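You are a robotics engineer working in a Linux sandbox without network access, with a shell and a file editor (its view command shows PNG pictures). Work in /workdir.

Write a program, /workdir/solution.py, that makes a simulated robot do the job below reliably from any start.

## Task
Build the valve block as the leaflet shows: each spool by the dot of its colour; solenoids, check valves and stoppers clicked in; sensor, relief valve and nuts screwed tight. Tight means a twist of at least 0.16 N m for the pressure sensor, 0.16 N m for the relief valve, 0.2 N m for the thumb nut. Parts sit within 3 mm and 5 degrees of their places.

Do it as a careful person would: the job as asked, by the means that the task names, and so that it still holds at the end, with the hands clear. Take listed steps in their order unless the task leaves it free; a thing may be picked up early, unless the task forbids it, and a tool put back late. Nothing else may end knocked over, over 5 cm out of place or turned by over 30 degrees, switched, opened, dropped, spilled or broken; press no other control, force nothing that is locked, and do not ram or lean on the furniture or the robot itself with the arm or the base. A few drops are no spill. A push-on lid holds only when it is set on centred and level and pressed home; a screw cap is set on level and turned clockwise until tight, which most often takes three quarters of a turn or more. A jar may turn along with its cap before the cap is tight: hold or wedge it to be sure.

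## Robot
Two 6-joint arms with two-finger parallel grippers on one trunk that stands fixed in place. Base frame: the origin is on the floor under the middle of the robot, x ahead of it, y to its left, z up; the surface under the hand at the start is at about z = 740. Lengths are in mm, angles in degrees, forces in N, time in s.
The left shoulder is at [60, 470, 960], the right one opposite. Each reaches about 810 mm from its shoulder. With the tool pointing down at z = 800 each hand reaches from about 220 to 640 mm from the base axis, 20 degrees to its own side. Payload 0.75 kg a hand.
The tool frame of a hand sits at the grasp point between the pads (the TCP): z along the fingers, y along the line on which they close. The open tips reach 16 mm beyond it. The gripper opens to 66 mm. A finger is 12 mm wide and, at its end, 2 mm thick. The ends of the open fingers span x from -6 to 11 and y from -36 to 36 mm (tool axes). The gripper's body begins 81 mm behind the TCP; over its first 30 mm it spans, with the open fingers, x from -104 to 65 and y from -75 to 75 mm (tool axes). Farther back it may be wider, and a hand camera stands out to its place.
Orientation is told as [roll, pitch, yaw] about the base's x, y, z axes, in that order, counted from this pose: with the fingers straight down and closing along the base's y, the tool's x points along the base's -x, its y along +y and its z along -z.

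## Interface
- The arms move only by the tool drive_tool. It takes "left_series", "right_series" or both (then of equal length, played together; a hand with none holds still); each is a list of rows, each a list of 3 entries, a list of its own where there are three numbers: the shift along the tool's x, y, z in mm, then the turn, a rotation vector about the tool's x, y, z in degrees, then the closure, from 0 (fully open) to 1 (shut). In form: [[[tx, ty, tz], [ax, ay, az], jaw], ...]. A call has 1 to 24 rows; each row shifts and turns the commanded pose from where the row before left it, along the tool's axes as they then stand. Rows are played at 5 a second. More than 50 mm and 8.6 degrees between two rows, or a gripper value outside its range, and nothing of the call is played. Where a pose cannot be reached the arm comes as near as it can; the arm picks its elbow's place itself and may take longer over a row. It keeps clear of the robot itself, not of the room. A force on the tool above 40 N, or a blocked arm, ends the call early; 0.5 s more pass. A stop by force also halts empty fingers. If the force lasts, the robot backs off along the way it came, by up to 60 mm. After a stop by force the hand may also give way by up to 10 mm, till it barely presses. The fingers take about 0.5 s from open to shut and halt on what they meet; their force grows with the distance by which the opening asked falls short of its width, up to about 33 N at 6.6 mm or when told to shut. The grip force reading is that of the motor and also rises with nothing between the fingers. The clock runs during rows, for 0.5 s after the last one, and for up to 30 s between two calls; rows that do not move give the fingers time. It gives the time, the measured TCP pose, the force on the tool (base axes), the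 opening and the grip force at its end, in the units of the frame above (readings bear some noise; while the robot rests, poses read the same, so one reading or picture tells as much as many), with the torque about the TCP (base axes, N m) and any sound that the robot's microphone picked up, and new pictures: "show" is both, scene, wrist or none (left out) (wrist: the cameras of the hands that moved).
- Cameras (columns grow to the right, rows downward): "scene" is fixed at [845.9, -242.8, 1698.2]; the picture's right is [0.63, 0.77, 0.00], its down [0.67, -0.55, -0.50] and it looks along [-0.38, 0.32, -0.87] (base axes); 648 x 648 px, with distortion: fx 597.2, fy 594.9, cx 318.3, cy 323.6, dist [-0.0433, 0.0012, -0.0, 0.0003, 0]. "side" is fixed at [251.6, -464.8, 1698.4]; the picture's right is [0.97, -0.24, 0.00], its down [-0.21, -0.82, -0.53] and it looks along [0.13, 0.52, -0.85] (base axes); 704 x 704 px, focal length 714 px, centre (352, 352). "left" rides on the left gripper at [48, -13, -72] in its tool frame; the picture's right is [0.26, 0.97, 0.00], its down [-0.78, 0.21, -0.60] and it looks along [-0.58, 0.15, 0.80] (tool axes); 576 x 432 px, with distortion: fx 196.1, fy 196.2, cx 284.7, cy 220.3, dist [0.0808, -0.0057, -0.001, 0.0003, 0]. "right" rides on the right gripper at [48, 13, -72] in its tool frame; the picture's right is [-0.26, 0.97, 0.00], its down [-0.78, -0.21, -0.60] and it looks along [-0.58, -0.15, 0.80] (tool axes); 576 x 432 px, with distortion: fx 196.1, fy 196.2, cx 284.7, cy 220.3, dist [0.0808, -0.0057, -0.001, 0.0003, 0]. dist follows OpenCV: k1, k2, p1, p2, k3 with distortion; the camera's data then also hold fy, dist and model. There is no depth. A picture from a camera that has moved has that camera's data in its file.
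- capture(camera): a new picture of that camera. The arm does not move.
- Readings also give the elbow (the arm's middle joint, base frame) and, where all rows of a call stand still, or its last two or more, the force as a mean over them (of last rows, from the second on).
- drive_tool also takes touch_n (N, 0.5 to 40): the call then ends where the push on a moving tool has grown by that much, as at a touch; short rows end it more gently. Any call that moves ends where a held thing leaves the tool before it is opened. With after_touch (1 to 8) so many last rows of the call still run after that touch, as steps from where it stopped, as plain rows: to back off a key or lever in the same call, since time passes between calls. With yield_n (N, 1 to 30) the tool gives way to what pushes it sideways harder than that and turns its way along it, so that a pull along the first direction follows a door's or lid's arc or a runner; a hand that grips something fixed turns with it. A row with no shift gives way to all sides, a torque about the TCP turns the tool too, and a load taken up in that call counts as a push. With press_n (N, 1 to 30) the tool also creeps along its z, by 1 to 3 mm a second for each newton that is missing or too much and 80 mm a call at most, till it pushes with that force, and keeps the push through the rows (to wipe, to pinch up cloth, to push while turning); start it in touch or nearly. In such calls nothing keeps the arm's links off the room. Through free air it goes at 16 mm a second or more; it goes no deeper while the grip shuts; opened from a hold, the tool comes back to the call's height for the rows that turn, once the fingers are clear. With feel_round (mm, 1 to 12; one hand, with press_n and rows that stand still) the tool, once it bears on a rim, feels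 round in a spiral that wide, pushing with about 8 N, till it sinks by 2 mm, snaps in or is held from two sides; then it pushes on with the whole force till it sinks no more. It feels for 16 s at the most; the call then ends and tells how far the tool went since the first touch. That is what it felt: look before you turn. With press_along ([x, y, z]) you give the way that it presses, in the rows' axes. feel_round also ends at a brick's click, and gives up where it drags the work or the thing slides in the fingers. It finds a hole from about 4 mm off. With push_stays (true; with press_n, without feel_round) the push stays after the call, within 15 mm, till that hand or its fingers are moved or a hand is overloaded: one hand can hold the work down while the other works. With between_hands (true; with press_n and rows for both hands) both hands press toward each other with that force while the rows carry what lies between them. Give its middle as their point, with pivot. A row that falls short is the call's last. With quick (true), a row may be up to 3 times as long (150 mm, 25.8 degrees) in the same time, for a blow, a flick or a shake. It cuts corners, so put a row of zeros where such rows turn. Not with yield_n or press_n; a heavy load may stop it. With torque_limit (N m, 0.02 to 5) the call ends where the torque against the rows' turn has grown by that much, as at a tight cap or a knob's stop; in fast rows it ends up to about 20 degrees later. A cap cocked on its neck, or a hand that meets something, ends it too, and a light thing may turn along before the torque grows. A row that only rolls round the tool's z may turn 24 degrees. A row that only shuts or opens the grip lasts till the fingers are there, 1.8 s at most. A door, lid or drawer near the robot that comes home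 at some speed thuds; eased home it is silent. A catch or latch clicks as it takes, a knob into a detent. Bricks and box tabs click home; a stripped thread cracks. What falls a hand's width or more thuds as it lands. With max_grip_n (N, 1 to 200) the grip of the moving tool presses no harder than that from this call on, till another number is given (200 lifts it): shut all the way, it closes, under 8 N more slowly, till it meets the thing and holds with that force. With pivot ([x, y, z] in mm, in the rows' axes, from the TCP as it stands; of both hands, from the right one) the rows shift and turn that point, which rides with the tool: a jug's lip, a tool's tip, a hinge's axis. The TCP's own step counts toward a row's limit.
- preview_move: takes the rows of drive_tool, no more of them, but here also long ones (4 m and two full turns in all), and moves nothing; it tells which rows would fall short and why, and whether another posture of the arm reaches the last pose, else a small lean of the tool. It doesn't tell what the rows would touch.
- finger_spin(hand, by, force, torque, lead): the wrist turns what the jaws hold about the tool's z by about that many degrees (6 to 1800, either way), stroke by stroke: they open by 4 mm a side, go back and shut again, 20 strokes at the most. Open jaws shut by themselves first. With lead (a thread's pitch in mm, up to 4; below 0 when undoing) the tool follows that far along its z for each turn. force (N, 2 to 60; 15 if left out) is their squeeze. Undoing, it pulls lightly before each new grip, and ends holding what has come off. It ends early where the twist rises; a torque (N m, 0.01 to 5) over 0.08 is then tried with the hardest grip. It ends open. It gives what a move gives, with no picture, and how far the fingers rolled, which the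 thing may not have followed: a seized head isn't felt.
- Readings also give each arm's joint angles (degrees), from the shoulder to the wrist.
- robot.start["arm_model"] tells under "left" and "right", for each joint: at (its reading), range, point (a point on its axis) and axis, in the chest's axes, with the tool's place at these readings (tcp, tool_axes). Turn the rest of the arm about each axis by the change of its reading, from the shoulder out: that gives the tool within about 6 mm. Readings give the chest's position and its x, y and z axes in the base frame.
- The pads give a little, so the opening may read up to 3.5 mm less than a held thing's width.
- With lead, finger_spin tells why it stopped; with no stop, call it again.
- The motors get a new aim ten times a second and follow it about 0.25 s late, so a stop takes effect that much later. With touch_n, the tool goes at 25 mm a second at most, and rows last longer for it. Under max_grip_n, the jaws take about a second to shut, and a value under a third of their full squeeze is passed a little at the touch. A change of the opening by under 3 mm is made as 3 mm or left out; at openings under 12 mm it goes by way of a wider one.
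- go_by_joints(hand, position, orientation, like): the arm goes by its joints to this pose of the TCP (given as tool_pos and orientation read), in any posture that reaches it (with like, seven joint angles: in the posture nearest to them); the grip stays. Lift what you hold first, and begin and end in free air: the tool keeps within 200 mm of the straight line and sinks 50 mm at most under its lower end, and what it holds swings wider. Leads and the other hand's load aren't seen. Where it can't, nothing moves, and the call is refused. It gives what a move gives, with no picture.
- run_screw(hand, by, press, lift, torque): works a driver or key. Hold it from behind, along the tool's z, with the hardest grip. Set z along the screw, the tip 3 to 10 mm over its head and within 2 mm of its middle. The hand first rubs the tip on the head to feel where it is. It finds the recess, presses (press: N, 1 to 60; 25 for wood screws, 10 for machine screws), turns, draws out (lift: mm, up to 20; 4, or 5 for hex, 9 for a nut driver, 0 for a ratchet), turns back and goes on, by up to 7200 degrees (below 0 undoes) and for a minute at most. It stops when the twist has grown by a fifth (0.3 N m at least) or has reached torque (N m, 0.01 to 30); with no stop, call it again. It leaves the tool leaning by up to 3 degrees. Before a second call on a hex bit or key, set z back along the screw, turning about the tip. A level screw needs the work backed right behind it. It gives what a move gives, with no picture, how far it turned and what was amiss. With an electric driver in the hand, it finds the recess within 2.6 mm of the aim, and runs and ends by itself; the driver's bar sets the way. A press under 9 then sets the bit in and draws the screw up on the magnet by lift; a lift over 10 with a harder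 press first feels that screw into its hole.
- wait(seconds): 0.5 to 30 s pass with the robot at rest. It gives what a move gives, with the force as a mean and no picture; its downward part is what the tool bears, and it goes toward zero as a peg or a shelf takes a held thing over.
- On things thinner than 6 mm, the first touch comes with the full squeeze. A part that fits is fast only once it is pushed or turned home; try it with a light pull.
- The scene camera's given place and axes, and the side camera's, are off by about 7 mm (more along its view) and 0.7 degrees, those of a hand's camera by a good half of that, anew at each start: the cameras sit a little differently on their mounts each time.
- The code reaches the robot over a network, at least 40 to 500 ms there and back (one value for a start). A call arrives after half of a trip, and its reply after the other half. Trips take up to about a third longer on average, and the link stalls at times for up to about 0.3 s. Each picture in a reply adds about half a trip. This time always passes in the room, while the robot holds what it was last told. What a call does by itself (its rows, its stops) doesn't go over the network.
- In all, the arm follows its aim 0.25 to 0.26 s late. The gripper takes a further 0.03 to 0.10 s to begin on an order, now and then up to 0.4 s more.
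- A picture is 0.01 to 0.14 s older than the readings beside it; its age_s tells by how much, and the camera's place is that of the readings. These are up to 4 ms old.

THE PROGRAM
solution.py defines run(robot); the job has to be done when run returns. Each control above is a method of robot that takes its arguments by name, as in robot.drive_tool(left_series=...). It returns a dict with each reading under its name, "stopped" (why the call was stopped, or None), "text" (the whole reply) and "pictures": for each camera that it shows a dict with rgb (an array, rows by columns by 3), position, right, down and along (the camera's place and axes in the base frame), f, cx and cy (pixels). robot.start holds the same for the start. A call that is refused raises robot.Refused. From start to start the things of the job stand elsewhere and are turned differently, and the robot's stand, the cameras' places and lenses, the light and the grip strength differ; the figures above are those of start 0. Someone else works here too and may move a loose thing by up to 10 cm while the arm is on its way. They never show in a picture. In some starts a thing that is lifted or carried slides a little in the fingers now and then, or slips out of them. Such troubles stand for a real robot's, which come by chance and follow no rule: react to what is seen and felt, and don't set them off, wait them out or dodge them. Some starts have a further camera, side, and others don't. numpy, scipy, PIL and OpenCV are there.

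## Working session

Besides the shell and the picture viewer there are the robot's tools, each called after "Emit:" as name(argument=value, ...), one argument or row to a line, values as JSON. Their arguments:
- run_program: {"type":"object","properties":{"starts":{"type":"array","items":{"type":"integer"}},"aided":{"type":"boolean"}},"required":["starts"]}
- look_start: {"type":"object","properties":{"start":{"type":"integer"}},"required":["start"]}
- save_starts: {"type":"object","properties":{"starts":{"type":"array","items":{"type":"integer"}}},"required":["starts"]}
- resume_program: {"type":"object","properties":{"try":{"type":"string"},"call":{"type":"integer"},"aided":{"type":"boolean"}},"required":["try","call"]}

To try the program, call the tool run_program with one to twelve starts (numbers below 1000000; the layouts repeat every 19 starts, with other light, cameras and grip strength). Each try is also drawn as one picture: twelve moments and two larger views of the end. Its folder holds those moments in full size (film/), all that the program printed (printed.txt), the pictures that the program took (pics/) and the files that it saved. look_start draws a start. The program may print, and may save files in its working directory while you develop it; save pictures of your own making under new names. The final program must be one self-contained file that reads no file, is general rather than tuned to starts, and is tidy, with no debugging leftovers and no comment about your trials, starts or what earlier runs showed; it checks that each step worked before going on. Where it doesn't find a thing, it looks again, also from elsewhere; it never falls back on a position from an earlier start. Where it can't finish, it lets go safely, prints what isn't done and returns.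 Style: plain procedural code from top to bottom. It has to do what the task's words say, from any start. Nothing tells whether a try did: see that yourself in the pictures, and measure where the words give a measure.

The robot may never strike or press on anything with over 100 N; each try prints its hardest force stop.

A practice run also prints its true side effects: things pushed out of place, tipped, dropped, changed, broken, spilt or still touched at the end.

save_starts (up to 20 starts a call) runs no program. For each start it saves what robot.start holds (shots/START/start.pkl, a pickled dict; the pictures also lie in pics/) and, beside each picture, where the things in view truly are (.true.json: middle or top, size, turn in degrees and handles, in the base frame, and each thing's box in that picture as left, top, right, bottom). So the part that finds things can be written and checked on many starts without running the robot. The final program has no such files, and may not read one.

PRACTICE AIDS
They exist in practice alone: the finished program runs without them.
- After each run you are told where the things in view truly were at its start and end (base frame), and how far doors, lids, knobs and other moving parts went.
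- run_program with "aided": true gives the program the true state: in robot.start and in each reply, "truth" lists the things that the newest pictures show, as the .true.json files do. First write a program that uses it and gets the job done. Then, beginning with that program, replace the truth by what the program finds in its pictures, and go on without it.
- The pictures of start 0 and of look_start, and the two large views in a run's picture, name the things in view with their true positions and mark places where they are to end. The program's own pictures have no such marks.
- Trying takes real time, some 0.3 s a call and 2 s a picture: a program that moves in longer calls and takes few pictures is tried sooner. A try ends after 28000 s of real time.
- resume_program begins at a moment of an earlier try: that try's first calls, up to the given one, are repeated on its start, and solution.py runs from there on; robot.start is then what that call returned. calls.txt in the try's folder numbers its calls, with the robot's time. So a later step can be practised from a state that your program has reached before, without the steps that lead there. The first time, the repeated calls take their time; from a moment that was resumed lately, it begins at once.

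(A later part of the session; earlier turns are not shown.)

View /workdir/runs/002_start0/film.png

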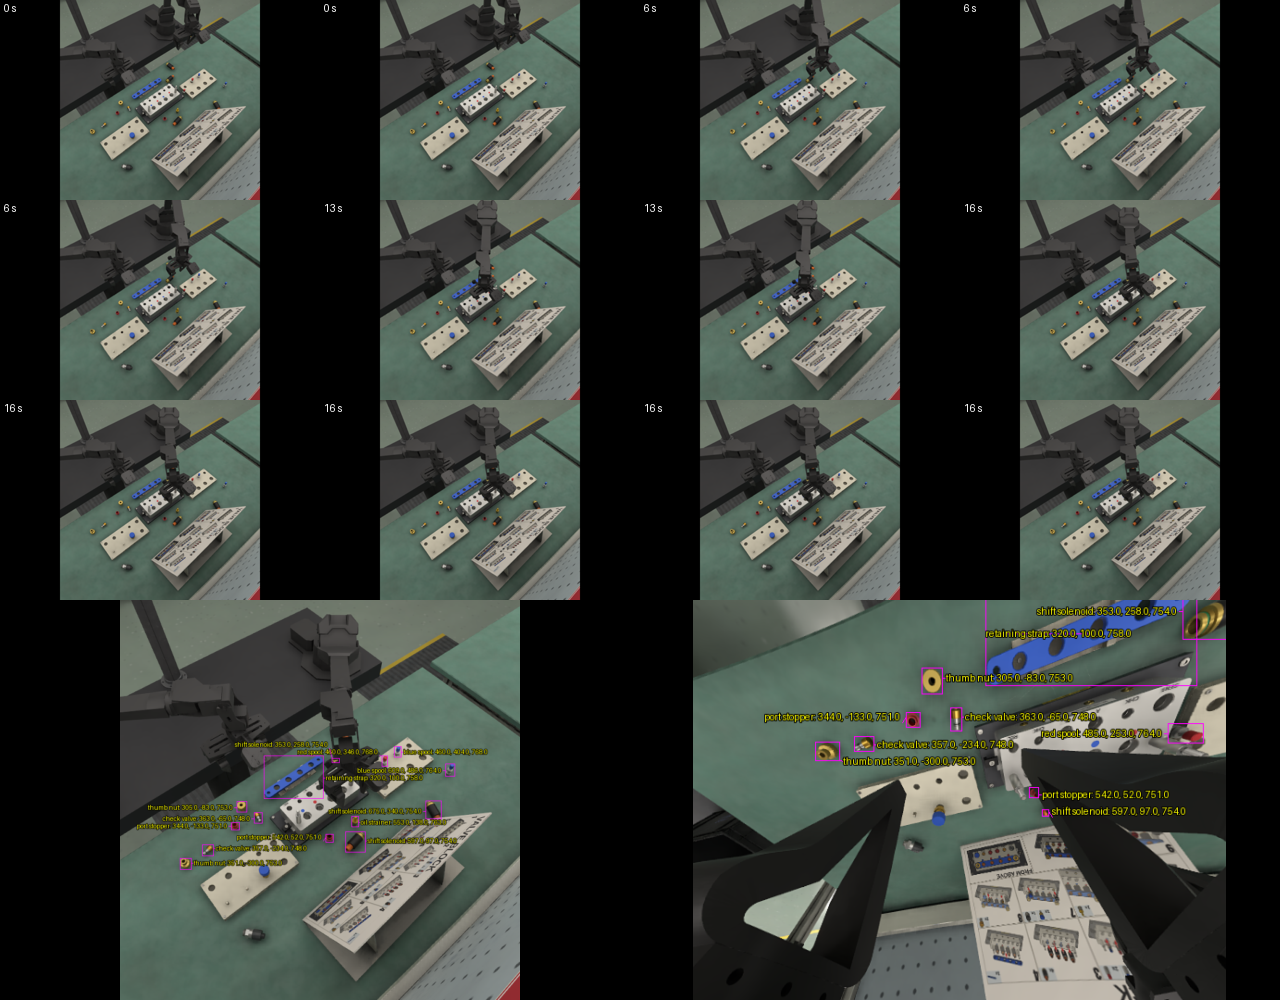

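```bash
cd /workdir; cat > mont.py <<'E'
import sys
from PIL import Image, ImageDraw
# mont.py out cols scale files... (file may have @x0,y0,x1,y1)
out,cols,sc=sys.argv[1],int(sys.argv[2]),float(sys.argv[3])
ims=[]
for f in sys.argv[4:]:
    box=None
    if '@' in f: f,b=f.split('@'); box=tuple(map(int,b.split(',')))
    a=Image.open(f).convert('RGB')
    if box: a=a.crop(box)
    a=a.resize((int(a.width*sc),int(a.height*sc)),Image.BICUBIC)
    ImageDraw.Draw(a).text((2,2),f.split('/')[-1],fill=(255,255,0))
    ims.append(a)
w=max(a.width for a in ims);h=max(a.height for a in ims)
W=Image.new('RGB',(w*min(cols,len(ims)),h*((len(ims)+cols-1)//cols)))
for i,a in enumerate(ims): W.paste(a,(i%cols*w,i//cols*h))
W.save(out)
E
P=runs/002_start0/pics; python3 mont.py v/a.png 2 1.6 $P/004_left.png $P/007_left.png $P/009_left.png $P/012_left.png
```

```text
(no output)
```

View /workdir/v/a.png

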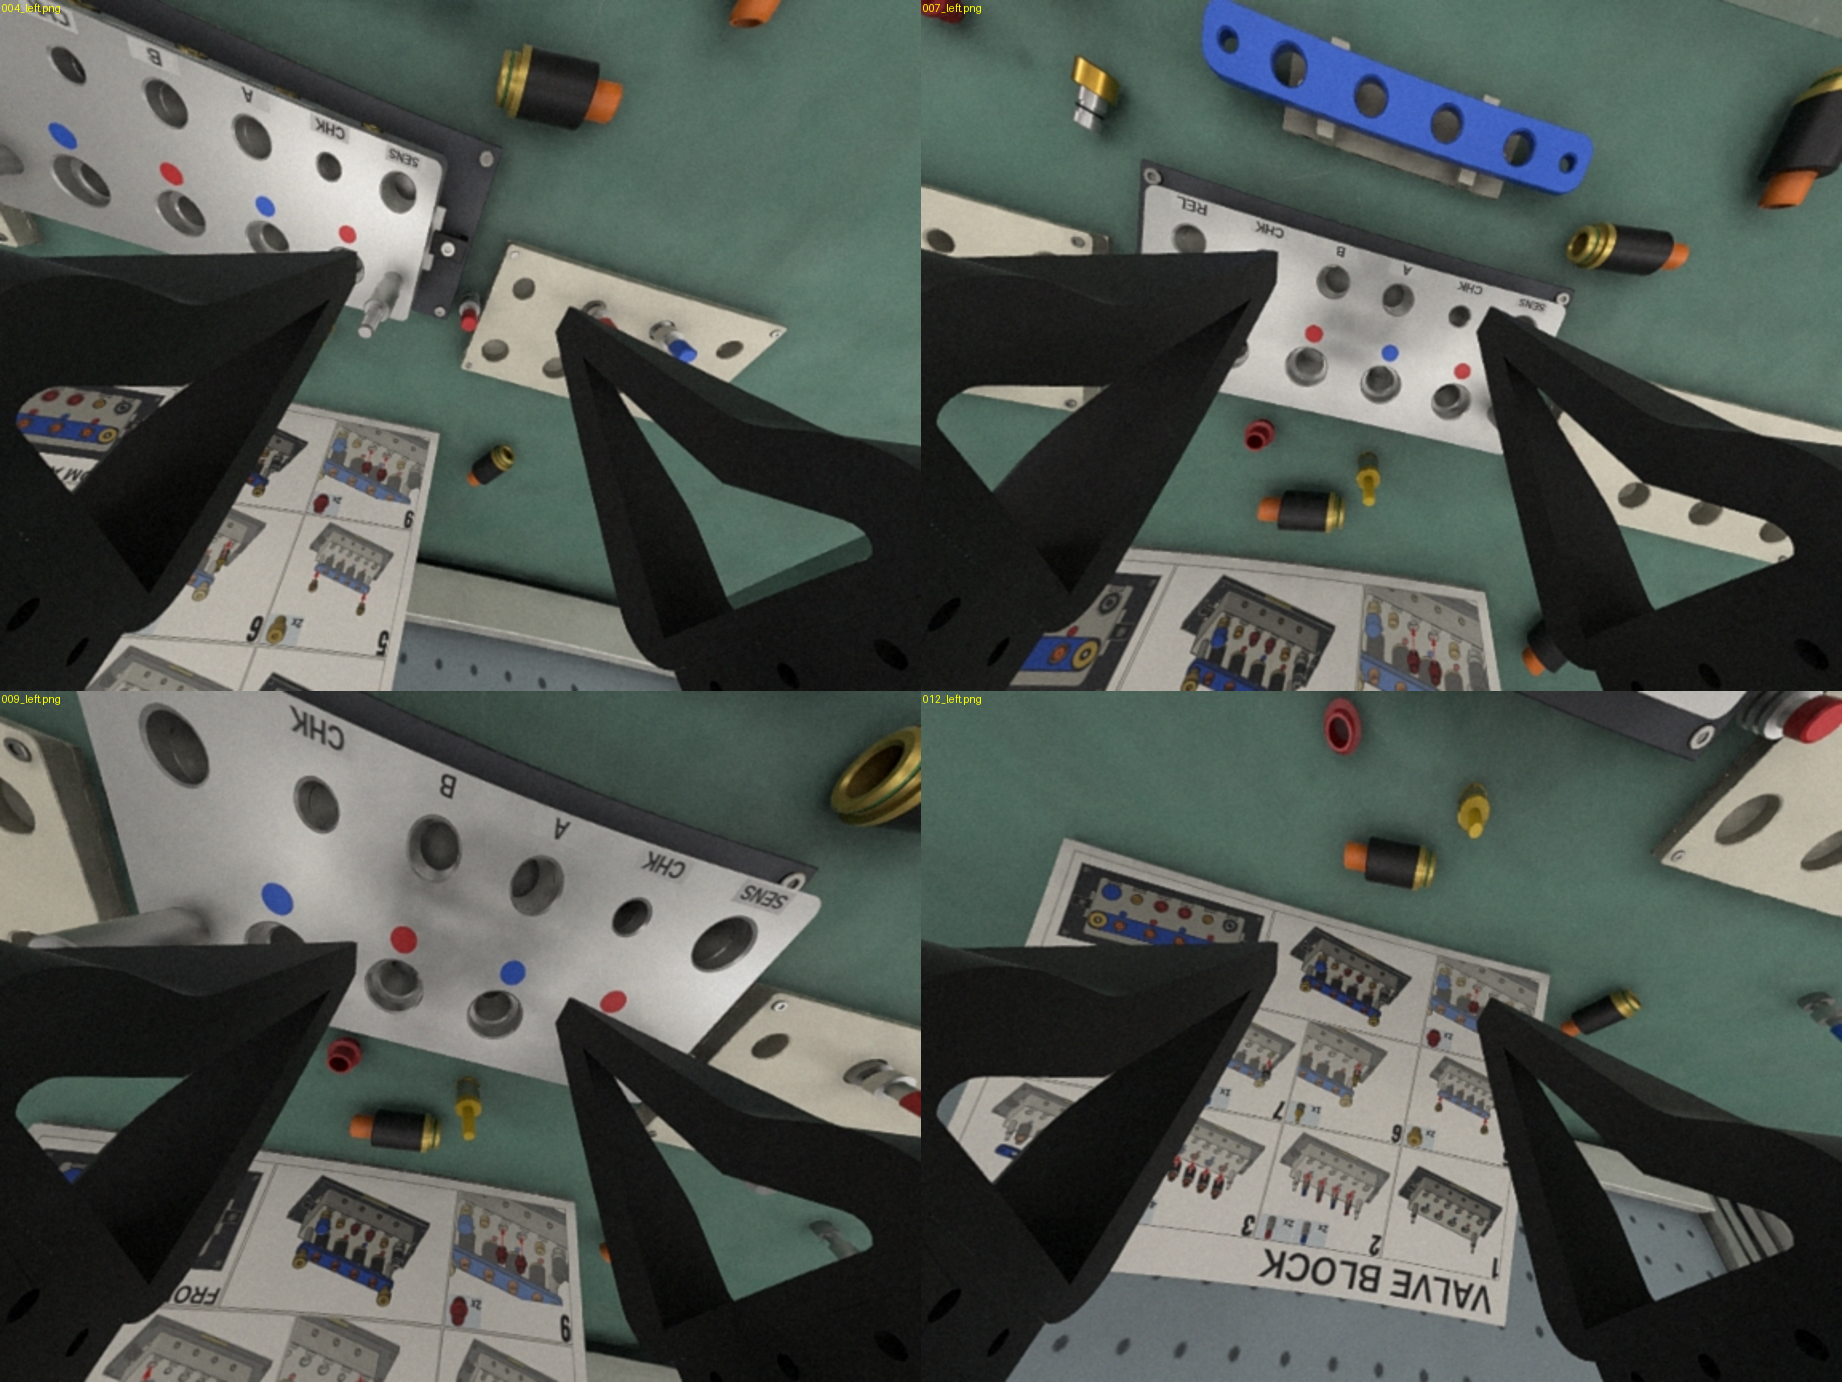

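```bash
cd /workdir; df -h . | tail -1; mkdir -p dev; cat > dev/kin.py <<'E'
import numpy as np
from scipy.spatial.transform import Rotation as Rot
R0=np.diag([-1.,1,-1])
SIDE={'left':1,'right':-1}
def rx(a):
    c,s=np.cos(np.radians(a)),np.sin(np.radians(a)); return np.array([[1,0,0],[0,c,-s],[0,s,c]])
def ry(a):
    c,s=np.cos(np.radians(a)),np.sin(np.radians(a)); return np.array([[c,0,s],[0,1,0],[-s,0,c]])
def rz(a):
    c,s=np.cos(np.radians(a)),np.sin(np.radians(a)); return np.array([[c,-s,0],[s,c,0],[0,0,1]])
FL=np.array([[0,0,1.],[0,1,0],[-1,0,0]])
def fk(h,q,full=False):
    s=-SIDE[h]; sh=np.array([60.,470*SIDE[h],960])
    R=rz(s*q[0]); ax=[np.array([0,0,s*1.]),R[:,1],R[:,1]]
    R=R@ry(q[1]); el=sh+R@[59.55,0,300]
    R=R@ry(q[2]-90); wr=el+R@[300,0,0]; ax.append(s*R[:,0])
    R=R@rx(s*q[3]); ax.append(R[:,1])
    R=R@ry(q[4]); ax.append(s*R[:,0])
    R=R@rx(s*q[5]); p=wr+R@[200,0,0]
    if full: return p,R@FL,np.array(ax),np.array([sh,sh,el,wr,wr,wr])
    return p,R@FL
def ik(h,p,A):
    s=-SIDE[h]; w=p-200*A[:,2]-np.array([60.,470*SIDE[h],960])
    a=np.degrees(np.arctan2(w[1],w[0])); r=np.hypot(w[0],w[1]); d=np.hypot(r,w[2]); L=np.hypot(59.55,300)
    if d>L+300-1: return None
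    u=np.degrees(np.arctan2(r,w[2])-np.arccos((L*L+d*d-300**2)/(2*L*d)))
    e=np.array([L*np.sin(np.radians(u)),L*np.cos(np.radians(u))])
    f=np.degrees(np.arctan2(-(w[2]-e[1]),r-e[0])); q2=u-np.degrees(np.arctan2(59.55,300))
    M=(rz(a)@ry(f)).T@A@FL.T
    q5=np.degrees(np.arccos(np.clip(M[0,0],-1,1))); q4=np.degrees(np.arctan2(M[1,0],-M[2,0])); q6=np.degrees(np.arctan2(M[0,1],M[0,2]))
    return np.array([s*a,q2,f-q2+90,s*q4,q5,s*q6])
def pose(r,h):
    return np.array(r[h+'_tool_pos'],float), Rot.from_euler('xyz',r[h+'_orientation'],degrees=True).as_matrix()@R0
def joints(r,h): return np.delete(np.array(r[h+'_joint angles'],float),2)
def eul(e): return Rot.from_euler('xyz',e,degrees=True).as_matrix()@R0
def rows(p0,A0,p1,A1,jaw,step=40,ang=8):
    rv=Rot.from_matrix(A0.T@A1).as_rotvec(degrees=True)
    n=int(max(1,np.ceil(np.linalg.norm(p1-p0)/step),np.ceil(np.linalg.norm(rv)/ang)))
    out=[];A=A0
    for i in range(n):
        out.append([(A.T@(p1-p0)/n).tolist(),(rv/n).tolist(),jaw]);A=A@Rot.from_rotvec(rv/n,degrees=True).as_matrix()
    return out
E
cat > dev/rec.py <<'E'
"""Development recorder: keeps each call and reply (pictures as png) in the try's folder."""
import pickle, os, time, cv2, numpy as np
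class Rec:
    def __init__(s,robot):
        s.r=robot; s.Refused=robot.Refused; s.start=robot.start; s.n=0; s.note={}
        os.makedirs('my',exist_ok=True); s.f=open('log.pkl','wb'); s.put('start',{},robot.start,0)
    def put(s,name,kw,rep,dt):
        d=dict(rep); pics={}
        for c,p in (rep.get('pictures') or {}).items():
            fn=f'my/{s.n:04d}_{c}.png'; cv2.imwrite(fn,np.ascontiguousarray(p['rgb'][:,:,::-1]),[cv2.IMWRITE_PNG_COMPRESSION,1])
            pics[c]={k:v for k,v in p.items() if k!='rgb'}; pics[c]['file']=fn
        d['pictures']=pics
        pickle.dump(dict(n=s.n,name=name,kw=kw,rep=d,dt=dt,note=s.note),s.f); s.f.flush(); s.note={}
    def __getattr__(s,name):
        def call(**kw):
            t=time.time(); rep=getattr(s.r,name)(**kw); s.n+=1; s.put(name,kw,rep,time.time()-t); return rep
        return call
def load(d):
    out=[]
    with open(d+'/log.pkl','rb') as f:
        while True:
            try: out.append(pickle.load(f))
            except EOFError: break
    for e in out:
        for p in e['rep']['pictures'].values(): p['file']=d+'/'+p['file']
    return out
def rgb(p): return cv2.imread(p['file'])[:,:,::-1].copy()
E
cat > solution.py <<'E'
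import sys; sys.path.insert(0,'/workdir/dev')
from kin import *; from rec import Rec
import time
def run(robot):
    robot=Rec(robot); r=robot.start
    st=[t for t in r['truth'] if 'strap' in t['name']][0]['centre']
    B=np.array([st[0]+125,st[1],0.])
    cmd={h:pose(r,h) for h in SIDE}
    def go(h,p,A,jaw=0,show='none',hold=2):
        rs=rows(*cmd[h],np.array(p,float),A,jaw)+[[[0,0,0],[0,0,0],jaw]]*hold
        cmd[h]=(np.array(p,float),A)
        for i in range(0,len(rs),24):
            robot.note=dict(h=h,cmd=cmd[h]) if i+24>=len(rs) else {}
            r=robot.drive_tool(**{h+'_series':rs[i:i+24]},show=show if i+24>=len(rs) else 'none')
            if r['stopped']: print('STOP',r['stopped'])
        return r
    t=time.time()
    park={h:np.array([330,SIDE[h]*520,1000.]) for h in SIDE}
    for h in SIDE: go(h,park[h],eul([0,0,0]))
    robot.capture(camera='scene');robot.capture(camera='side')
    rng=np.random.default_rng(1)
    for h in SIDE:
        s=SIDE[h]
        L=[((20,0,930),(0,30,0)),((0,0,900),(0,15,0)),((10,-40,880),(0,0,0)),((10,40,880),(0,0,0)),((0,60,890),(0,0,-45)),((0,0,890),(0,0,-90)),((0,-40,890),(0,30,-90)),((0,0,900),(0,-30,-90)),((0,0,900),(0,0,-135)),((-20,0,900),(0,20,-180)),((0,0,920),(0,0,-90)),((0,0,920),(0,0,0)),((0,0,900),(0,0,45)),((0,0,900),(0,0,90)),((0,0,900),(0,40,90)),((0,0,900),(0,40,45)),((0,0,900),(0,40,0)),((20,0,900),(0,-25,0)),((-60,0,900),(0,20,0))]
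        for d,e in L:
            p=B+np.array(d)*[1,s,1]; A=eul([e[0],e[1],e[2]*s]); q=ik(h,p,A)
            if q is None or abs(q[5])>170 or q[4]>122 or q[1]>68 or q[2]<15 or q[4]<15: print('skip',h,d,e,q); continue
            r=go(h,p,A,show='wrist')
            print(h,d,e,np.round(pose(r,h)[0]-p,1),np.round(joints(r,h)-q,2),np.round(fk(h,joints(r,h))[0]-pose(r,h)[0],1))
        go(h,park[h],eul([0,0,0]))
    print('real',time.time()-t,'sim',r['time'])
E
```

```text
/dev/vda        252G  1.5G   80G   2% /
```

Emit:
run_program(
  starts=[0,2,8,15],
  aided=true,
)

```text
start 0: the program ran to its end; ended at 60 s after 23 calls; force stops 0; side effects: none; picture: runs/003_start0/film.png
truly, at the start (base frame, mm): red spool middle [460.0, 346.0, 768.0], turned -90.0 degrees; blue spool middle [609.0, 486.0, 764.0], turned -44.0 degrees; red spool middle [485.0, 253.0, 764.0], turned -166.0 degrees; blue spool middle [460.0, 404.0, 768.0], turned -90.0 degrees; oil strainer middle [553.0, 138.0, 763.0], turned -94.0 degrees; retaining strap middle [320.0, 100.0, 758.0], turned -90.0 degrees; shift solenoid middle [675.0, 340.0, 754.0], turned -20.0 degrees; shift solenoid middle [277.0, 328.0, 754.0], turned 5.0 degrees; shift solenoid middle [353.0, 258.0, 754.0], turned 97.0 degrees; shift solenoid middle [597.0, 97.0, 754.0], turned -82.0 degrees; check valve middle [363.0, -65.0, 748.0], turned -12.0 degrees; port stopper middle [542.0, 52.0, 751.0], turned -148.0 degrees; thumb nut middle [305.0, -83.0, 753.0], turned -144.0 degrees; check valve middle [357.0, -234.0, 748.0], turned -83.0 degrees; port stopper middle [344.0, -133.0, 751.0], turned -49.0 degrees; thumb nut middle [351.0, -300.0, 753.0], turned -10.0 degrees
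truly, at the end (base frame, mm): red spool middle [460.0, 346.0, 768.0], turned -90.0 degrees; blue spool middle [609.0, 486.0, 764.0], turned -44.0 degrees; red spool middle [485.0, 253.0, 764.0], turned -166.0 degrees; blue spool middle [460.0, 404.0, 768.0], turned -90.0 degrees; oil strainer middle [553.0, 138.0, 763.0], turned -94.0 degrees; retaining strap middle [320.0, 100.0, 758.0], turned -90.0 degrees; shift solenoid middle [675.0, 340.0, 754.0], turned -20.0 degrees; shift solenoid middle [277.0, 328.0, 754.0], turned 5.0 degrees; shift solenoid middle [353.0, 258.0, 754.0], turned 97.0 degrees; shift solenoid middle [597.0, 97.0, 754.0], turned -82.0 degrees; check valve middle [363.0, -65.0, 748.0], turned -12.0 degrees; port stopper middle [542.0, 52.0, 751.0], turned -148.0 degrees; thumb nut middle [305.0, -83.0, 753.0], turned -144.0 degrees; check valve middle [357.0, -234.0, 748.0], turned -83.0 degrees; port stopper middle [344.0, -133.0, 751.0], turned -49.0 degrees; thumb nut middle [351.0, -300.0, 753.0], turned -10.0 degrees
35 -0.64 -0.39  0.49 -0.06] [-0.   0.2 -0.1]
left (10, -40, 880) (0, 0, 0) [ 2.  -0.6 -4.2] [ 0.03  1.26 -1.51 -0.3   0.75 -0.37] [-0.5  0.1 -0.5]
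left (10, 40, 880) (0, 0, 0) [ 1.9 -0.6 -8.8] [ 0.02  1.71 -1.17 -0.3   0.46  0.62] [-0.1  0.1 -0.8]
left (0, 60, 890) (0, 0, -45) [-0.2 -2.6 -6.9] [ 0.36  1.39 -0.98 -0.3   0.5   0.56] [ 0.1 -0.  -0.2]
left (0, 0, 890) (0, 0, -90) [1.3 3.  0.8] [-0.26 -0.15  0.18 -0.3   0.17  0.34] [ 0.2  0.4 -0.3]
skip left (0, -40, 890) (0, 30, -90) None
left (0, 0, 900) (0, -30, -90) [ 0.1 -0.8 -8. ] [ 0.16  1.28 -0.79 -0.52  0.44  0.4 ] [ 0.1 -0.2 -0.1]
left (0, 0, 900) (0, 0, -135) [1.4 2.2 0.3] [-0.16  0.21 -0.4  -0.5   0.6   0.44] [ 0.4  0.5 -0.1]
left (-20, 0, 900) (0, 20, -180) [ 3.6  1.4 -7.1] [-0.28  1.46 -1.1  -0.34  0.78  0.58] [ 0.3  0.1 -0.1]
left (0, 0, 920) (0, 0, -90) [-0.4  0.4  0.5] [ 0.14  0.34 -0.56 -0.3   0.72 -0.26] [-0.1 -0.2 -0.7]
left (0, 0, 920) (0, 0, 0) [ 0.5 -1.  -0.4] [ 0.14  0.44 -0.66 -0.2   0.32 -0.26] [-0.  -0.3 -0.3]
left (0, 0, 900) (0, 0, 45) [ 2.6 -1.7  4.4] [ 0.14  0.11 -1.   -0.4   0.4  -0.06] [-0.5 -0.2 -0.2]
left (0, 0, 900) (0, 0, 90) [ 1.9 -1.3  0.9] [ 0.14  0.41 -0.9  -0.3   0.3  -0.56] [-0.3 -0.6 -0. ]
left (0, 0, 900) (0, 40, 90) [ 0.1 -1.3 -7.4] [ 0.31  1.19 -0.89 -0.93  0.31  0.98] [-0.2 -0.6  0.1]
left (0, 0, 900) (0, 40, 45) [0.7 1.1 0.9] [-0.09  0.04 -0.13  0.03  0.27  0.47] [-0.5 -0.4 -0.4]
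skip left (0, 0, 900) (0, 40, 0) None
left (20, 0, 900) (0, -25, 0) [ 2.2  1.5 -8.5] [-0.2   1.33 -0.65 -0.19  0.35 -0.18] [ 0.1 -0.  -0.4]
left (-60, 0, 900) (0, 20, 0) [-0.9 -1.1  0.8] [ 0.36  0.15 -0.41 -0.39  0.43  0.32] [-0.4  0.  -0.3]
skip right (20, 0, 930) (0, 30, 0) None
skip right (0, 0, 900) (0, 15, 0) None
skip right (10, -40, 880) (0, 0, 0) None
skip right (10, 40, 880) (0, 0, 0) None
skip right (0, 60, 890) (0, 0, -45) None
skip right (0, 0, 890) (0, 0, -90) None
skip right (0, -40, 890) (0, 30, -90) None
skip right (0, 0, 900) (0, -30, -90) None
skip right (0, 0, 900) (0, 0, -135) None
skip right (-20, 0, 900) (0, 20, -180) None
skip right (0, 0, 920) (0, 0, -90) None
skip right (0, 0, 920) (0, 0, 0) None
skip right (0, 0, 900) (0, 0, 45) None
skip right (0, 0, 900) (0, 0, 90) None
right (0, 0, 900) (0, 40, 90) [-1.   0.5  3.1] [ 0.09  0.12 -0.87 -0.09  0.76  0.22] [-0.2  0.5  0.2]
skip right (0, 0, 900) (0, 40, 45) None
skip right (0, 0, 900) (0, 40, 0) None
skip right (20, 0, 900) (0, -25, 0) None
skip right (-60, 0, 900) (0, 20, 0) None
real 54.86460757255554 sim 55.6

start 2: the program ran to its end; ended at 63 s after 23 calls; force stops 0; side effects: none; picture: runs/003_start2/film.png
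truly, at the start (base frame, mm): red spool middle [377.0, 124.0, 764.0], turned -147.0 degrees; blue spool middle [346.0, 316.0, 764.0], turned -95.0 degrees; red spool middle [362.0, 9.0, 764.0], turned -95.0 degrees; blue spool middle [277.0, 120.0, 764.0], turned 116.0 degrees; oil strainer middle [277.0, -314.0, 763.0], turned 135.0 degrees; retaining strap middle [320.0, -100.0, 758.0], turned -90.0 degrees; shift solenoid middle [539.0, 329.0, 754.0], turned 47.0 degrees; shift solenoid middle [329.0, 134.0, 754.0], turned 102.0 degrees; shift solenoid middle [598.0, -138.0, 754.0], turned 9.0 degrees; shift solenoid middle [556.0, -43.0, 754.0], turned -116.0 degrees; check valve middle [371.0, -250.0, 748.0], turned -98.0 degrees; port stopper middle [319.0, -362.0, 751.0], turned 158.0 degrees; thumb nut middle [489.0, -444.0, 769.0], turned 170.0 degrees; check valve middle [304.0, -244.0, 748.0], turned 11.0 degrees; port stopper middle [362.0, -425.0, 751.0], turned 135.0 degrees; thumb nut middle [519.0, -496.0, 769.0], turned 130.0 degrees
truly, at the end (base frame, mm): red spool middle [377.0, 124.0, 764.0], turned -147.0 degrees; blue spool middle [346.0, 316.0, 764.0], turned -95.0 degrees; red spool middle [362.0, 9.0, 764.0], turned -95.0 degrees; blue spool middle [277.0, 120.0, 764.0], turned 116.0 degrees; oil strainer middle [277.0, -314.0, 763.0], turned 135.0 degrees; retaining strap middle [320.0, -100.0, 758.0], turned -90.0 degrees; shift solenoid middle [539.0, 329.0, 754.0], turned 47.0 degrees; shift solenoid middle [329.0, 134.0, 754.0], turned 102.0 degrees; shift solenoid middle [598.0, -138.0, 754.0], turned 9.0 degrees; shift solenoid middle [556.0, -43.0, 754.0], turned -116.0 degrees; check valve middle [371.0, -250.0, 748.0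], turned -98.0 degrees; port stopper middle [319.0, -362.0, 751.0], turned 158.0 degrees; thumb nut middle [489.0, -444.0, 769.0], turned 170.0 degrees; check valve middle [304.0, -244.0, 748.0], turned 11.0 degrees; port stopper middle [362.0, -425.0, 751.0], turned 135.0 degrees; thumb nut middle [519.0, -496.0, 769.0], turned 130.0 degrees
0, 880) (0, 0, 0) None
skip left (10, 40, 880) (0, 0, 0) None
skip left (0, 60, 890) (0, 0, -45) None
skip left (0, 0, 890) (0, 0, -90) None
skip left (0, -40, 890) (0, 30, -90) None
skip left (0, 0, 900) (0, -30, -90) None
skip left (0, 0, 900) (0, 0, -135) None
skip left (-20, 0, 900) (0, 20, -180) None
skip left (0, 0, 920) (0, 0, -90) None
skip left (0, 0, 920) (0, 0, 0) None
skip left (0, 0, 900) (0, 0, 45) None
skip left (0, 0, 900) (0, 0, 90) None
left (0, 0, 900) (0, 40, 90) [ 0.1  0.2 -0.3] [-0.11  0.12 -0.27  0.21  0.16 -0.28] [ 0.6 -0.1  0.8]
skip left (0, 0, 900) (0, 40, 45) None
skip left (0, 0, 900) (0, 40, 0) None
skip left (20, 0, 900) (0, -25, 0) None
skip left (-60, 0, 900) (0, 20, 0) None
skip right (20, 0, 930) (0, 30, 0) None
right (0, 0, 900) (0, 15, 0) [ 0.3 -2.6  0.2] [-0.17  0.15 -0.24 -0.29  0.59 -0.36] [ 0.4 -0.2 -0.2]
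right (10, -40, 880) (0, 0, 0) [ 0.3 -0.4 -4.1] [-0.07  1.06 -1.21  0.1   0.95 -0.77] [-0.2  0.1 -0.1]
right (10, 40, 880) (0, 0, 0) [ 1.9 -1.3 -8.9] [-0.28  1.71 -1.17  0.1   0.76 -0.08] [-0.   0.1 -0.6]
right (0, 60, 890) (0, 0, -45) [-1.2  2.8 -7.8] [ 0.36  1.49 -0.98 -0.1   0.7   0.46] [ 0.  -0.2 -0.2]
right (0, 0, 890) (0, 0, -90) [ 0.9 -1.9  0. ] [-0.26  0.25 -0.42  0.    0.67  0.14] [ 0.2 -0.4 -0.2]
skip right (0, -40, 890) (0, 30, -90) None
right (0, 0, 900) (0, -30, -90) [-0.9  0.4 -9.2] [ 0.16  1.28 -0.49 -0.32  0.44  0.6 ] [-0.4  0.1 -0.4]
right (0, 0, 900) (0, 0, -135) [ 0.6 -1.3 -0.7] [-0.06  0.21 -0.2  -0.2   0.3   0.64] [ 0.   0.1 -0.2]
right (-20, 0, 900) (0, 20, -180) [ 1.7 -0.9 -8.9] [-0.28  1.36 -0.6   0.16  0.28  0.28] [ 0.3 -0.3 -0.3]
right (0, 0, 920) (0, 0, -90) [-1.6 -0.2  0.4] [ 0.14  0.04 -0.16 -0.2   0.52 -0.36] [ 0.3 -0.2  0.1]
right (0, 0, 920) (0, 0, 0) [-0.9 -0.4 -0.6] [ 0.14  0.24 -0.26 -0.2   0.52 -0.46] [-0.2  0.2 -0.3]
right (0, 0, 900) (0, 0, 45) [0.1 1.1 2.9] [ 0.04  0.21 -0.8   0.    0.7  -0.66] [ 0.3 -0.2 -0.7]
right (0, 0, 900) (0, 0, 90) [-0.5  0.2  0.8] [ 0.04  0.31 -0.7   0.    0.7  -0.26] [ 0.5  0.3 -0. ]
right (0, 0, 900) (0, 40, 90) [ 0.5  1.7 -8.1] [ 0.11  1.49 -1.09 -0.43  0.81  0.68] [-0.5  0.2 -0. ]
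right (0, 0, 900) (0, 40, 45) [ 0.9 -2.9 -0.3] [-0.29 -0.06  0.17 -0.07  0.17  0.57] [0.  0.2 0.1]
skip right (0, 0, 900) (0, 40, 0) None
right (20, 0, 900) (0, -25, 0) [ 0.6 -0.6 -9.4] [-0.1   1.43 -0.85  0.31  0.65 -0.68] [ 0.   0.3 -0.1]
right (-60, 0, 900) (0, 20, 0) [0.1 0.7 0.4] [ 0.26  0.35 -0.61 -0.49  0.53  0.52] [-0.3 -0.2 -0.7]
real 56.67627930641174 sim 59.2

start 8: the program ran to its end; ended at 60 s after 23 calls; force stops 0; side effects: none; picture: runs/003_start8/film.png
truly, at the start (base frame, mm): red spool middle [291.0, 252.0, 764.0], turned 92.0 degrees; blue spool middle [455.0, 529.0, 764.0], turned 20.0 degrees; red spool middle [390.0, 274.0, 764.0], turned 11.0 degrees; blue spool middle [320.0, 383.0, 764.0], turned -161.0 degrees; oil strainer middle [406.0, -305.0, 763.0], turned -53.0 degrees; retaining strap middle [319.0, 100.0, 758.0], turned -88.0 degrees; shift solenoid middle [564.0, 85.0, 754.0], turned 29.0 degrees; shift solenoid middle [368.0, 521.0, 754.0], turned 87.0 degrees; shift solenoid middle [343.0, 214.0, 754.0], turned -172.0 degrees; shift solenoid middle [338.0, 300.0, 754.0], turned 107.0 degrees; check valve middle [371.0, -37.0, 748.0], turned 63.0 degrees; port stopper middle [347.0, -260.0, 751.0], turned 9.0 degrees; thumb nut middle [477.0, -198.0, 769.0], turned 129.0 degrees; check valve middle [293.0, -189.0, 748.0], turned 53.0 degrees; port stopper middle [559.0, -215.0, 751.0], turned 140.0 degrees; thumb nut middle [546.0, -38.0, 753.0], turned -112.0 degrees
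truly, at the end (base frame, mm): red spool middle [291.0, 252.0, 764.0], turned 92.0 degrees; blue spool middle [455.0, 529.0, 764.0], turned 20.0 degrees; red spool middle [390.0, 274.0, 764.0], turned 11.0 degrees; blue spool middle [320.0, 383.0, 764.0], turned -161.0 degrees; oil strainer middle [406.0, -305.0, 763.0], turned -53.0 degrees; retaining strap middle [319.0, 100.0, 758.0], turned -88.0 degrees; shift solenoid middle [564.0, 85.0, 754.0], turned 29.0 degrees; shift solenoid middle [368.0, 521.0, 754.0], turned 87.0 degrees; shift solenoid middle [343.0, 214.0, 754.0], turned -172.0 degrees; shift solenoid middle [338.0, 300.0, 754.0], turned 107.0 degrees; check valve middle [371.0, -37.0, 748.0], turned 63.0 degrees; port stopper middle [347.0, -260.0, 751.0], turned 9.0 degrees; thumb nut middle [477.0, -198.0, 769.0], turned 129.0 degrees; check valve middle [293.0, -189.0, 748.0], turned 53.0 degrees; port stopper middle [559.0, -215.0, 751.0], turned 140.0 degrees; thumb nut middle [546.0, -38.0, 753.0], turned -112.0 degrees
-0.03 -1.15  2.08  0.01 -0.73 -0.28] [-0.4 -0.3 -0.6]
left (10, -40, 880) (0, 0, 0) [2.2 2.1 5.2] [-0.34 -0.4  -0.26  0.3   0.37 -0.74] [-0.3 -0.7  0.2]
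left (10, 40, 880) (0, 0, 0) [-0.3 -1.6 -8.1] [ 0.05  1.37 -0.85  0.2   0.38 -0.05] [0.3 0.1 0.1]
left (0, 60, 890) (0, 0, -45) [-1.  -4.  -7.5] [ 0.39  1.34 -0.75  0.2   0.21  0.29] [-0.4  0.  -0.4]
left (0, 0, 890) (0, 0, -90) [1.3 3.1 0.5] [-0.44 -0.18  0.27  0.1   0.11 -0.04] [ 0.3  0.5 -0.2]
skip left (0, -40, 890) (0, 30, -90) None
left (0, 0, 900) (0, -30, -90) [-1.3 -1.2 -6.7] [ 0.19  1.02 -0.54 -0.35  0.36  0.4 ] [ 0.5  0.1 -0.3]
left (0, 0, 900) (0, 0, -135) [0.  1.6 0.6] [-0.24 -0.22  0.28  0.3   0.04  0.26] [-0.  0. -0.]
left (-20, 0, 900) (0, 20, -180) [ 1.   0.3 -6.7] [-0.18  1.18 -0.7   0.3   0.42  0.05] [ 0.2 -0.1 -0.5]
left (0, 0, 920) (0, 0, -90) [-1.7 -1.3  0.9] [ 0.26  0.02 -0.19  0.1   0.27 -0.44] [-0.4 -0.6 -0.1]
left (0, 0, 920) (0, 0, 0) [-1.8 -1.2  1.9] [ 0.16  0.12 -0.49  0.1   0.67 -0.34] [ 0.2  0.1 -0.5]
left (0, 0, 900) (0, 0, 45) [-0.2 -2.6  6.4] [ 0.16 -0.32 -0.62  0.1   0.44 -0.24] [-0.   0.2 -0.2]
left (0, 0, 900) (0, 0, 90) [-0.7 -2.1  2.4] [ 0.16 -0.02 -0.42  0.1   0.24 -0.14] [ 0.1  0.  -0.1]
left (0, 0, 900) (0, 40, 90) [-1.4 -3.7 -7.1] [ 0.44  1.33 -0.84 -0.19  0.32  0.33] [-0.1 -0.4 -0.6]
left (0, 0, 900) (0, 40, 45) [-1.1 -0.1  1.8] [-0.04 -0.34  0.65  0.62 -0.24  0.05] [-0.4 -0.5 -0.5]
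skip left (0, 0, 900) (0, 40, 0) None
left (20, 0, 900) (0, -25, 0) [ 0.9  0.4 -9.5] [-0.19  1.26 -0.46  0.36  0.01 -0.21] [ 0.1 -0.2 -0.1]
left (-60, 0, 900) (0, 20, 0) [-1.5 -2.6  2.4] [ 0.38  0.14 -0.64 -0.1   0.49  0.29] [-0.1  0.1 -0.5]
skip right (20, 0, 930) (0, 30, 0) None
skip right (0, 0, 900) (0, 15, 0) None
skip right (10, -40, 880) (0, 0, 0) None
skip right (10, 40, 880) (0, 0, 0) None
skip right (0, 60, 890) (0, 0, -45) None
skip right (0, 0, 890) (0, 0, -90) None
skip right (0, -40, 890) (0, 30, -90) None
skip right (0, 0, 900) (0, -30, -90) None
skip right (0, 0, 900) (0, 0, -135) None
skip right (-20, 0, 900) (0, 20, -180) None
skip right (0, 0, 920) (0, 0, -90) None
skip right (0, 0, 920) (0, 0, 0) None
skip right (0, 0, 900) (0, 0, 45) None
skip right (0, 0, 900) (0, 0, 90) None
right (0, 0, 900) (0, 40, 90) [-1.8 -1.5 -1.3] [-0.08 -0.47  1.14  0.56 -0.35 -0.99] [0.6 0.4 0.4]
skip right (0, 0, 900) (0, 40, 45) None
skip right (0, 0, 900) (0, 40, 0) None
skip right (20, 0, 900) (0, -25, 0) None
skip right (-60, 0, 900) (0, 20, 0) None
real 53.83654046058655 sim 55.2

start 15: the program ran to its end; ended at 39 s after 18 calls; force stops 0; side effects: none; picture: runs/003_start15/film.png
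truly, at the start (base frame, mm): red spool middle [273.0, 271.0, 764.0], turned -98.0 degrees; blue spool middle [389.0, 370.0, 764.0], turned -138.0 degrees; red spool middle [366.0, 119.0, 764.0], turned 28.0 degrees; blue spool middle [423.0, 292.0, 764.0], turned 131.0 degrees; oil strainer middle [366.0, -181.0, 763.0], turned -94.0 degrees; retaining strap middle [320.0, 0.0, 758.0], turned -90.0 degrees; shift solenoid middle [635.0, 182.0, 754.0], turned 26.0 degrees; shift solenoid middle [537.0, 423.0, 754.0], turned 53.0 degrees; shift solenoid middle [290.0, 161.0, 754.0], turned -136.0 degrees; shift solenoid middle [621.0, 371.0, 754.0], turned -37.0 degrees; check valve middle [608.0, -36.0, 748.0], turned -128.0 degrees; port stopper middle [260.0, -235.0, 751.0], turned 145.0 degrees; thumb nut middle [603.0, -97.0, 753.0], turned 94.0 degrees; check valve middle [458.0, -278.0, 759.0], turned -90.0 degrees; port stopper middle [455.0, -150.0, 752.0], turned 147.0 degrees; thumb nut middle [331.0, -223.0, 753.0], turned -27.0 degrees
truly, at the end (base frame, mm): red spool middle [273.0, 271.0, 764.0], turned -98.0 degrees; blue spool middle [389.0, 370.0, 764.0], turned -138.0 degrees; red spool middle [366.0, 119.0, 764.0], turned 28.0 degrees; blue spool middle [423.0, 292.0, 764.0], turned 131.0 degrees; oil strainer middle [366.0, -181.0, 763.0], turned -94.0 degrees; retaining strap middle [320.0, 0.0, 758.0], turned -90.0 degrees; shift solenoid middle [635.0, 182.0, 754.0], turned 26.0 degrees; shift solenoid middle [537.0, 423.0, 754.0], turned 53.0 degrees; shift solenoid middle [290.0, 161.0, 754.0], turned -136.0 degrees; shift solenoid middle [621.0, 371.0, 754.0], turned -37.0 degrees; check valve middle [608.0, -36.0, 748.0], turned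 -128.0 degrees; port stopper middle [260.0, -235.0, 751.0], turned 145.0 degrees; thumb nut middle [603.0, -97.0, 753.0], turned 94.0 degrees; check valve middle [458.0, -278.0, 759.0], turned -90.0 degrees; port stopper middle [455.0, -150.0, 752.0], turned 147.0 degrees; thumb nut middle [331.0, -223.0, 753.0], turned -27.0 degrees
skip left (20, 0, 930) (0, 30, 0) None
skip left (0, 0, 900) (0, 15, 0) None
skip left (10, -40, 880) (0, 0, 0) None
left (10, 40, 880) (0, 0, 0) [-0.3  0.7  0.5] [-0.13  0.14 -0.33  0.4   0.49 -0.43] [-0.3 -0.2 -0.2]
left (0, 60, 890) (0, 0, -45) [-1.9 -2.6 -9.8] [ 0.2   1.74 -1.28  0.3   0.64  0.4 ] [ 0.1  0.2 -0.7]
skip left (0, 0, 890) (0, 0, -90) None
skip left (0, -40, 890) (0, 30, -90) None
left (0, 0, 900) (0, -30, -90) [-3.3 -2.7 -7.9] [ 0.44  0.95 -0.27 -0.28 -0.01  0.61] [ 0.3  0.3 -0.8]
skip left (0, 0, 900) (0, 0, -135) None
left (-20, 0, 900) (0, 20, -180) [  1.3   0.7 -10.4] [-0.25  1.52 -1.08  0.32  0.56  0.33] [ 0.3 -0.1  0.3]
skip left (0, 0, 920) (0, 0, -90) None
skip left (0, 0, 920) (0, 0, 0) None
skip left (0, 0, 900) (0, 0, 45) None
skip left (0, 0, 900) (0, 0, 90) None
left (0, 0, 900) (0, 40, 90) [-12.5  -2.4  -9.5] [   9.83   -3.31    3.72  -38.68   -8.9  -284.51] [0.3 0.1 0.4]
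skip left (0, 0, 900) (0, 40, 45) None
skip left (0, 0, 900) (0, 40, 0) None
left (20, 0, 900) (0, -25, 0) [-33.1  -0.9 -10.2] [  -4.31  -15.45   31.87   22.92  -32.44 -235.04] [ 0.3 -0.4  0.4]
skip left (-60, 0, 900) (0, 20, 0) None
skip right (20, 0, 930) (0, 30, 0) None
skip right (0, 0, 900) (0, 15, 0) None
skip right (10, -40, 880) (0, 0, 0) None
right (10, 40, 880) (0, 0, 0) [ 1.  -1.2  2.7] [-0.13  0.44 -1.23  0.    0.99 -0.33] [ 0.   0.3 -0.8]
right (0, 60, 890) (0, 0, -45) [ -1.7   1.9 -11.6] [ 0.3   1.94 -1.28 -0.1   0.74  0.6 ] [-0.3 -0.2 -0.8]
skip right (0, 0, 890) (0, 0, -90) None
skip right (0, -40, 890) (0, 30, -90) None
right (0, 0, 900) (0, -30, -90) [-1.1  0.9 -7.1] [ 0.24  1.05 -0.87 -0.68  0.59  0.91] [0.4 0.  0.1]
skip right (0, 0, 900) (0, 0, -135) None
right (-20, 0, 900) (0, 20, -180) [ 5.6 -0.2 -2.1] [-3.15  2.92 -6.38  8.82  4.46 13.13] [-0.1  0.  -0.4]
skip right (0, 0, 920) (0, 0, -90) None
skip right (0, 0, 920) (0, 0, 0) None
skip right (0, 0, 900) (0, 0, 45) None
skip right (0, 0, 900) (0, 0, 90) None
right (0, 0, 900) (0, 40, 90) [ -6.1  -1.6 -13. ] [   7.23   -4.51    8.62  -27.38  -16.3  -284.81] [-0.1 -0.1 -0.2]
skip right (0, 0, 900) (0, 40, 45) None
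skip right (0, 0, 900) (0, 40, 0) None
right (20, 0, 900) (0, -25, 0) [-27.   -5.  -15.1] [  -6.91  -16.65   36.77   33.22  -39.24 -234.94] [-0.1  0.1 -0.3]
skip right (-60, 0, 900) (0, 20, 0) None
real 35.214911222457886 sim 37.8
```

```bash
cd /workdir; ls runs; tail -qn1 runs/*/printed.txt | cut -c1-100; ls -l --time-style=full-iso runs/*/solution.py runs/*/film.png
```

```text
002_start0
003_start0
003_start15
003_start2
003_start8
[{'name': 'red spool', 'centre': [460.0, 346.0, 768.0], 'size': [16.0, 16.0, 48.0], 'yaw': -90.0, 't
real 54.86460757255554 sim 55.6
real 35.214911222457886 sim 37.8
real 56.67627930641174 sim 59.2
real 53.83654046058655 sim 55.2
-rw-r--r-- 1 agent agent  838989 1970-01-01 00:00:00.000000000 +0000 runs/002_start0/film.png
-rw-r--r-- 1 agent agent    1679 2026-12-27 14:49:36.399058315 +0000 runs/002_start0/solution.py
-rw-r--r-- 1 agent agent 1024847 1970-01-01 00:00:00.000000000 +0000 runs/003_start0/film.png
-rw-r--r-- 1 agent agent    1885 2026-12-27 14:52:13.724336071 +0000 runs/003_start0/solution.py
-rw-r--r-- 1 agent agent  969486 1970-01-01 00:00:00.000000000 +0000 runs/003_start15/film.png
-rw-r--r-- 1 agent agent    1885 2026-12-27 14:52:12.319351146 +0000 runs/003_start15/solution.py
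-rw-r--r-- 1 agent agent 1110869 1970-01-01 00:00:00.000000000 +0000 runs/003_start2/film.png
-rw-r--r-- 1 agent agent    1885 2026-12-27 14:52:15.161955200 +0000 runs/003_start2/solution.py
-rw-r--r-- 1 agent agent 1027552 1970-01-01 00:00:00.000000000 +0000 runs/003_start8/film.png
-rw-r--r-- 1 agent agent    1885 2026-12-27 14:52:11.863003169 +0000 runs/003_start8/solution.py
```

```bash
cd /workdir; cat > dev/cam.py <<'E'
import numpy as np, cv2
class Cam:
    def __init__(s,p,img=None):
        s.img=p['rgb'] if img is None else img
        s.p=np.array(p['position'],float); M=np.array([p['right'],p['down'],p['along']],float).T
        u,_,v=np.linalg.svd(M); s.R=u@v
        s.f=np.array([p['f'],p.get('fy',p['f'])]); s.c=np.array([p['cx'],p['cy']],float); s.d=np.array(p.get('dist',np.zeros(5)),float)
    def pix(s,c):
        x=c[...,0]/c[...,2]; y=c[...,1]/c[...,2]; r=np.minimum(x*x+y*y,6); k1,k2,p1,p2,_=s.d; g=1+k1*r+k2*r*r
        return np.stack([x*g+2*p1*x*y+p2*(r+2*x*x),y*g+p1*(r+2*y*y)+2*p2*x*y],-1)*s.f+s.c
    def proj(s,X): return s.pix((np.asarray(X,float)-s.p)@s.R)
    def ray(s,uv):
        uv=np.asarray(uv,float); n=(uv-s.c)/s.f; x=n.copy()
        for _ in range(12):
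            c=np.concatenate([x,np.ones(x.shape[:-1]+(1,))],-1); e=(s.pix(c)-s.c)/s.f-n; x=x-e/(1+2*s.d[0]*(x*x).sum(-1,keepdims=True))
        return np.concatenate([x,np.ones(x.shape[:-1]+(1,))],-1)@s.R.T
    def hit(s,uv,z):
        d=s.ray(uv); return s.p+d*((z-s.p[2])/d[...,2])[...,None]
    def top(s,x0,x1,y0,y1,z,k):
        X,Y=np.meshgrid(np.arange(x1,x0,-1/k),np.arange(y1,y0,-1/k),indexing='ij')
        uv=s.proj(np.stack([X,Y,np.full_like(X,z)],-1)).astype(np.float32)
        return cv2.remap(s.img,uv[...,0],uv[...,1],cv2.INTER_CUBIC)
E
cat > t1.py <<'E'
import sys; sys.path.insert(0,'dev')
from cam import *; from rec import *; import pickle, json
# triangulate the four dots from scene+side in all starts, after shifting with the strap truth
from scipy import ndimage as ni
L=load('runs/003_start0')
for e in L:
    print(e['n'],e['name'],list(e['rep']['pictures']),e['rep'].get('left_tool_pos'),e['rep'].get('left_orientation'))
e=[e for e in L if 'side' in e['rep']['pictures']][-1]; p=e['rep']['pictures']['side']; c=Cam(p,rgb(p))
e=[e for e in L if 'scene' in e['rep']['pictures']][-1]; p=e['rep']['pictures']['scene']; c2=Cam(p,rgb(p))
a=np.vstack([k.top(160,760,-420,620,745,1.5) for k in (c,c2)])
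cv2.imwrite('v/a.png',a[:,:,::-1])
E
python3 t1.py
```

```text
0 start ['scene', 'right', 'left', 'side'] [395.6, 291.8, 1047.9] [0.6, 1.1, -0.1]
1 drive_tool [] [332.4, 518.0, 999.0] [-0.5, 0.2, 0.1]
2 drive_tool [] [332.0, 517.8, 998.7] [-0.6, 0.2, 0.1]
3 capture ['scene'] None None
4 capture ['side'] None None
5 drive_tool ['left'] [446.5, 101.2, 899.9] [0.4, 14.9, 0.0]
6 drive_tool ['left'] [457.0, 59.4, 875.8] [0.5, 0.1, -0.3]
7 drive_tool ['left'] [456.9, 139.4, 871.2] [0.8, 0.5, 0.5]
8 drive_tool ['left'] [444.8, 157.4, 883.1] [0.2, 0.9, -44.8]
9 drive_tool ['left'] [446.3, 103.0, 890.8] [0.1, 0.3, -89.5]
10 drive_tool ['left'] [445.1, 99.2, 892.0] [-0.9, -29.2, -89.7]
11 drive_tool ['left'] [446.4, 102.2, 900.3] [-0.4, 0.4, -134.5]
12 drive_tool ['left'] [428.6, 101.4, 892.9] [-1.0, 19.6, -179.3]
13 drive_tool ['left'] [444.6, 100.4, 920.5] [-0.1, 0.5, -90.4]
14 drive_tool ['left'] [445.5, 99.0, 919.6] [0.2, -0.1, -0.4]
15 drive_tool ['left'] [447.6, 98.3, 904.4] [-0.5, -0.4, 44.8]
16 drive_tool ['left'] [446.9, 98.7, 900.9] [-0.4, -0.2, 89.4]
17 drive_tool ['left'] [445.1, 98.7, 892.6] [0.9, 39.1, 90.5]
18 drive_tool ['left'] [445.7, 101.1, 900.9] [0.5, 40.0, 45.7]
19 drive_tool ['left'] [467.2, 101.5, 891.5] [1.0, -24.6, -0.3]
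20 drive_tool ['left'] [384.1, 98.9, 900.8] [0.5, 19.8, 0.0]
21 drive_tool [] [331.2, 518.5, 999.4] [-0.7, -0.2, 0.2]
22 drive_tool ['right'] [330.7, 518.5, 999.0] [-0.6, -0.1, 0.2]
23 drive_tool [] [330.2, 518.4, 998.9] [-0.6, -0.1, 0.2]
```

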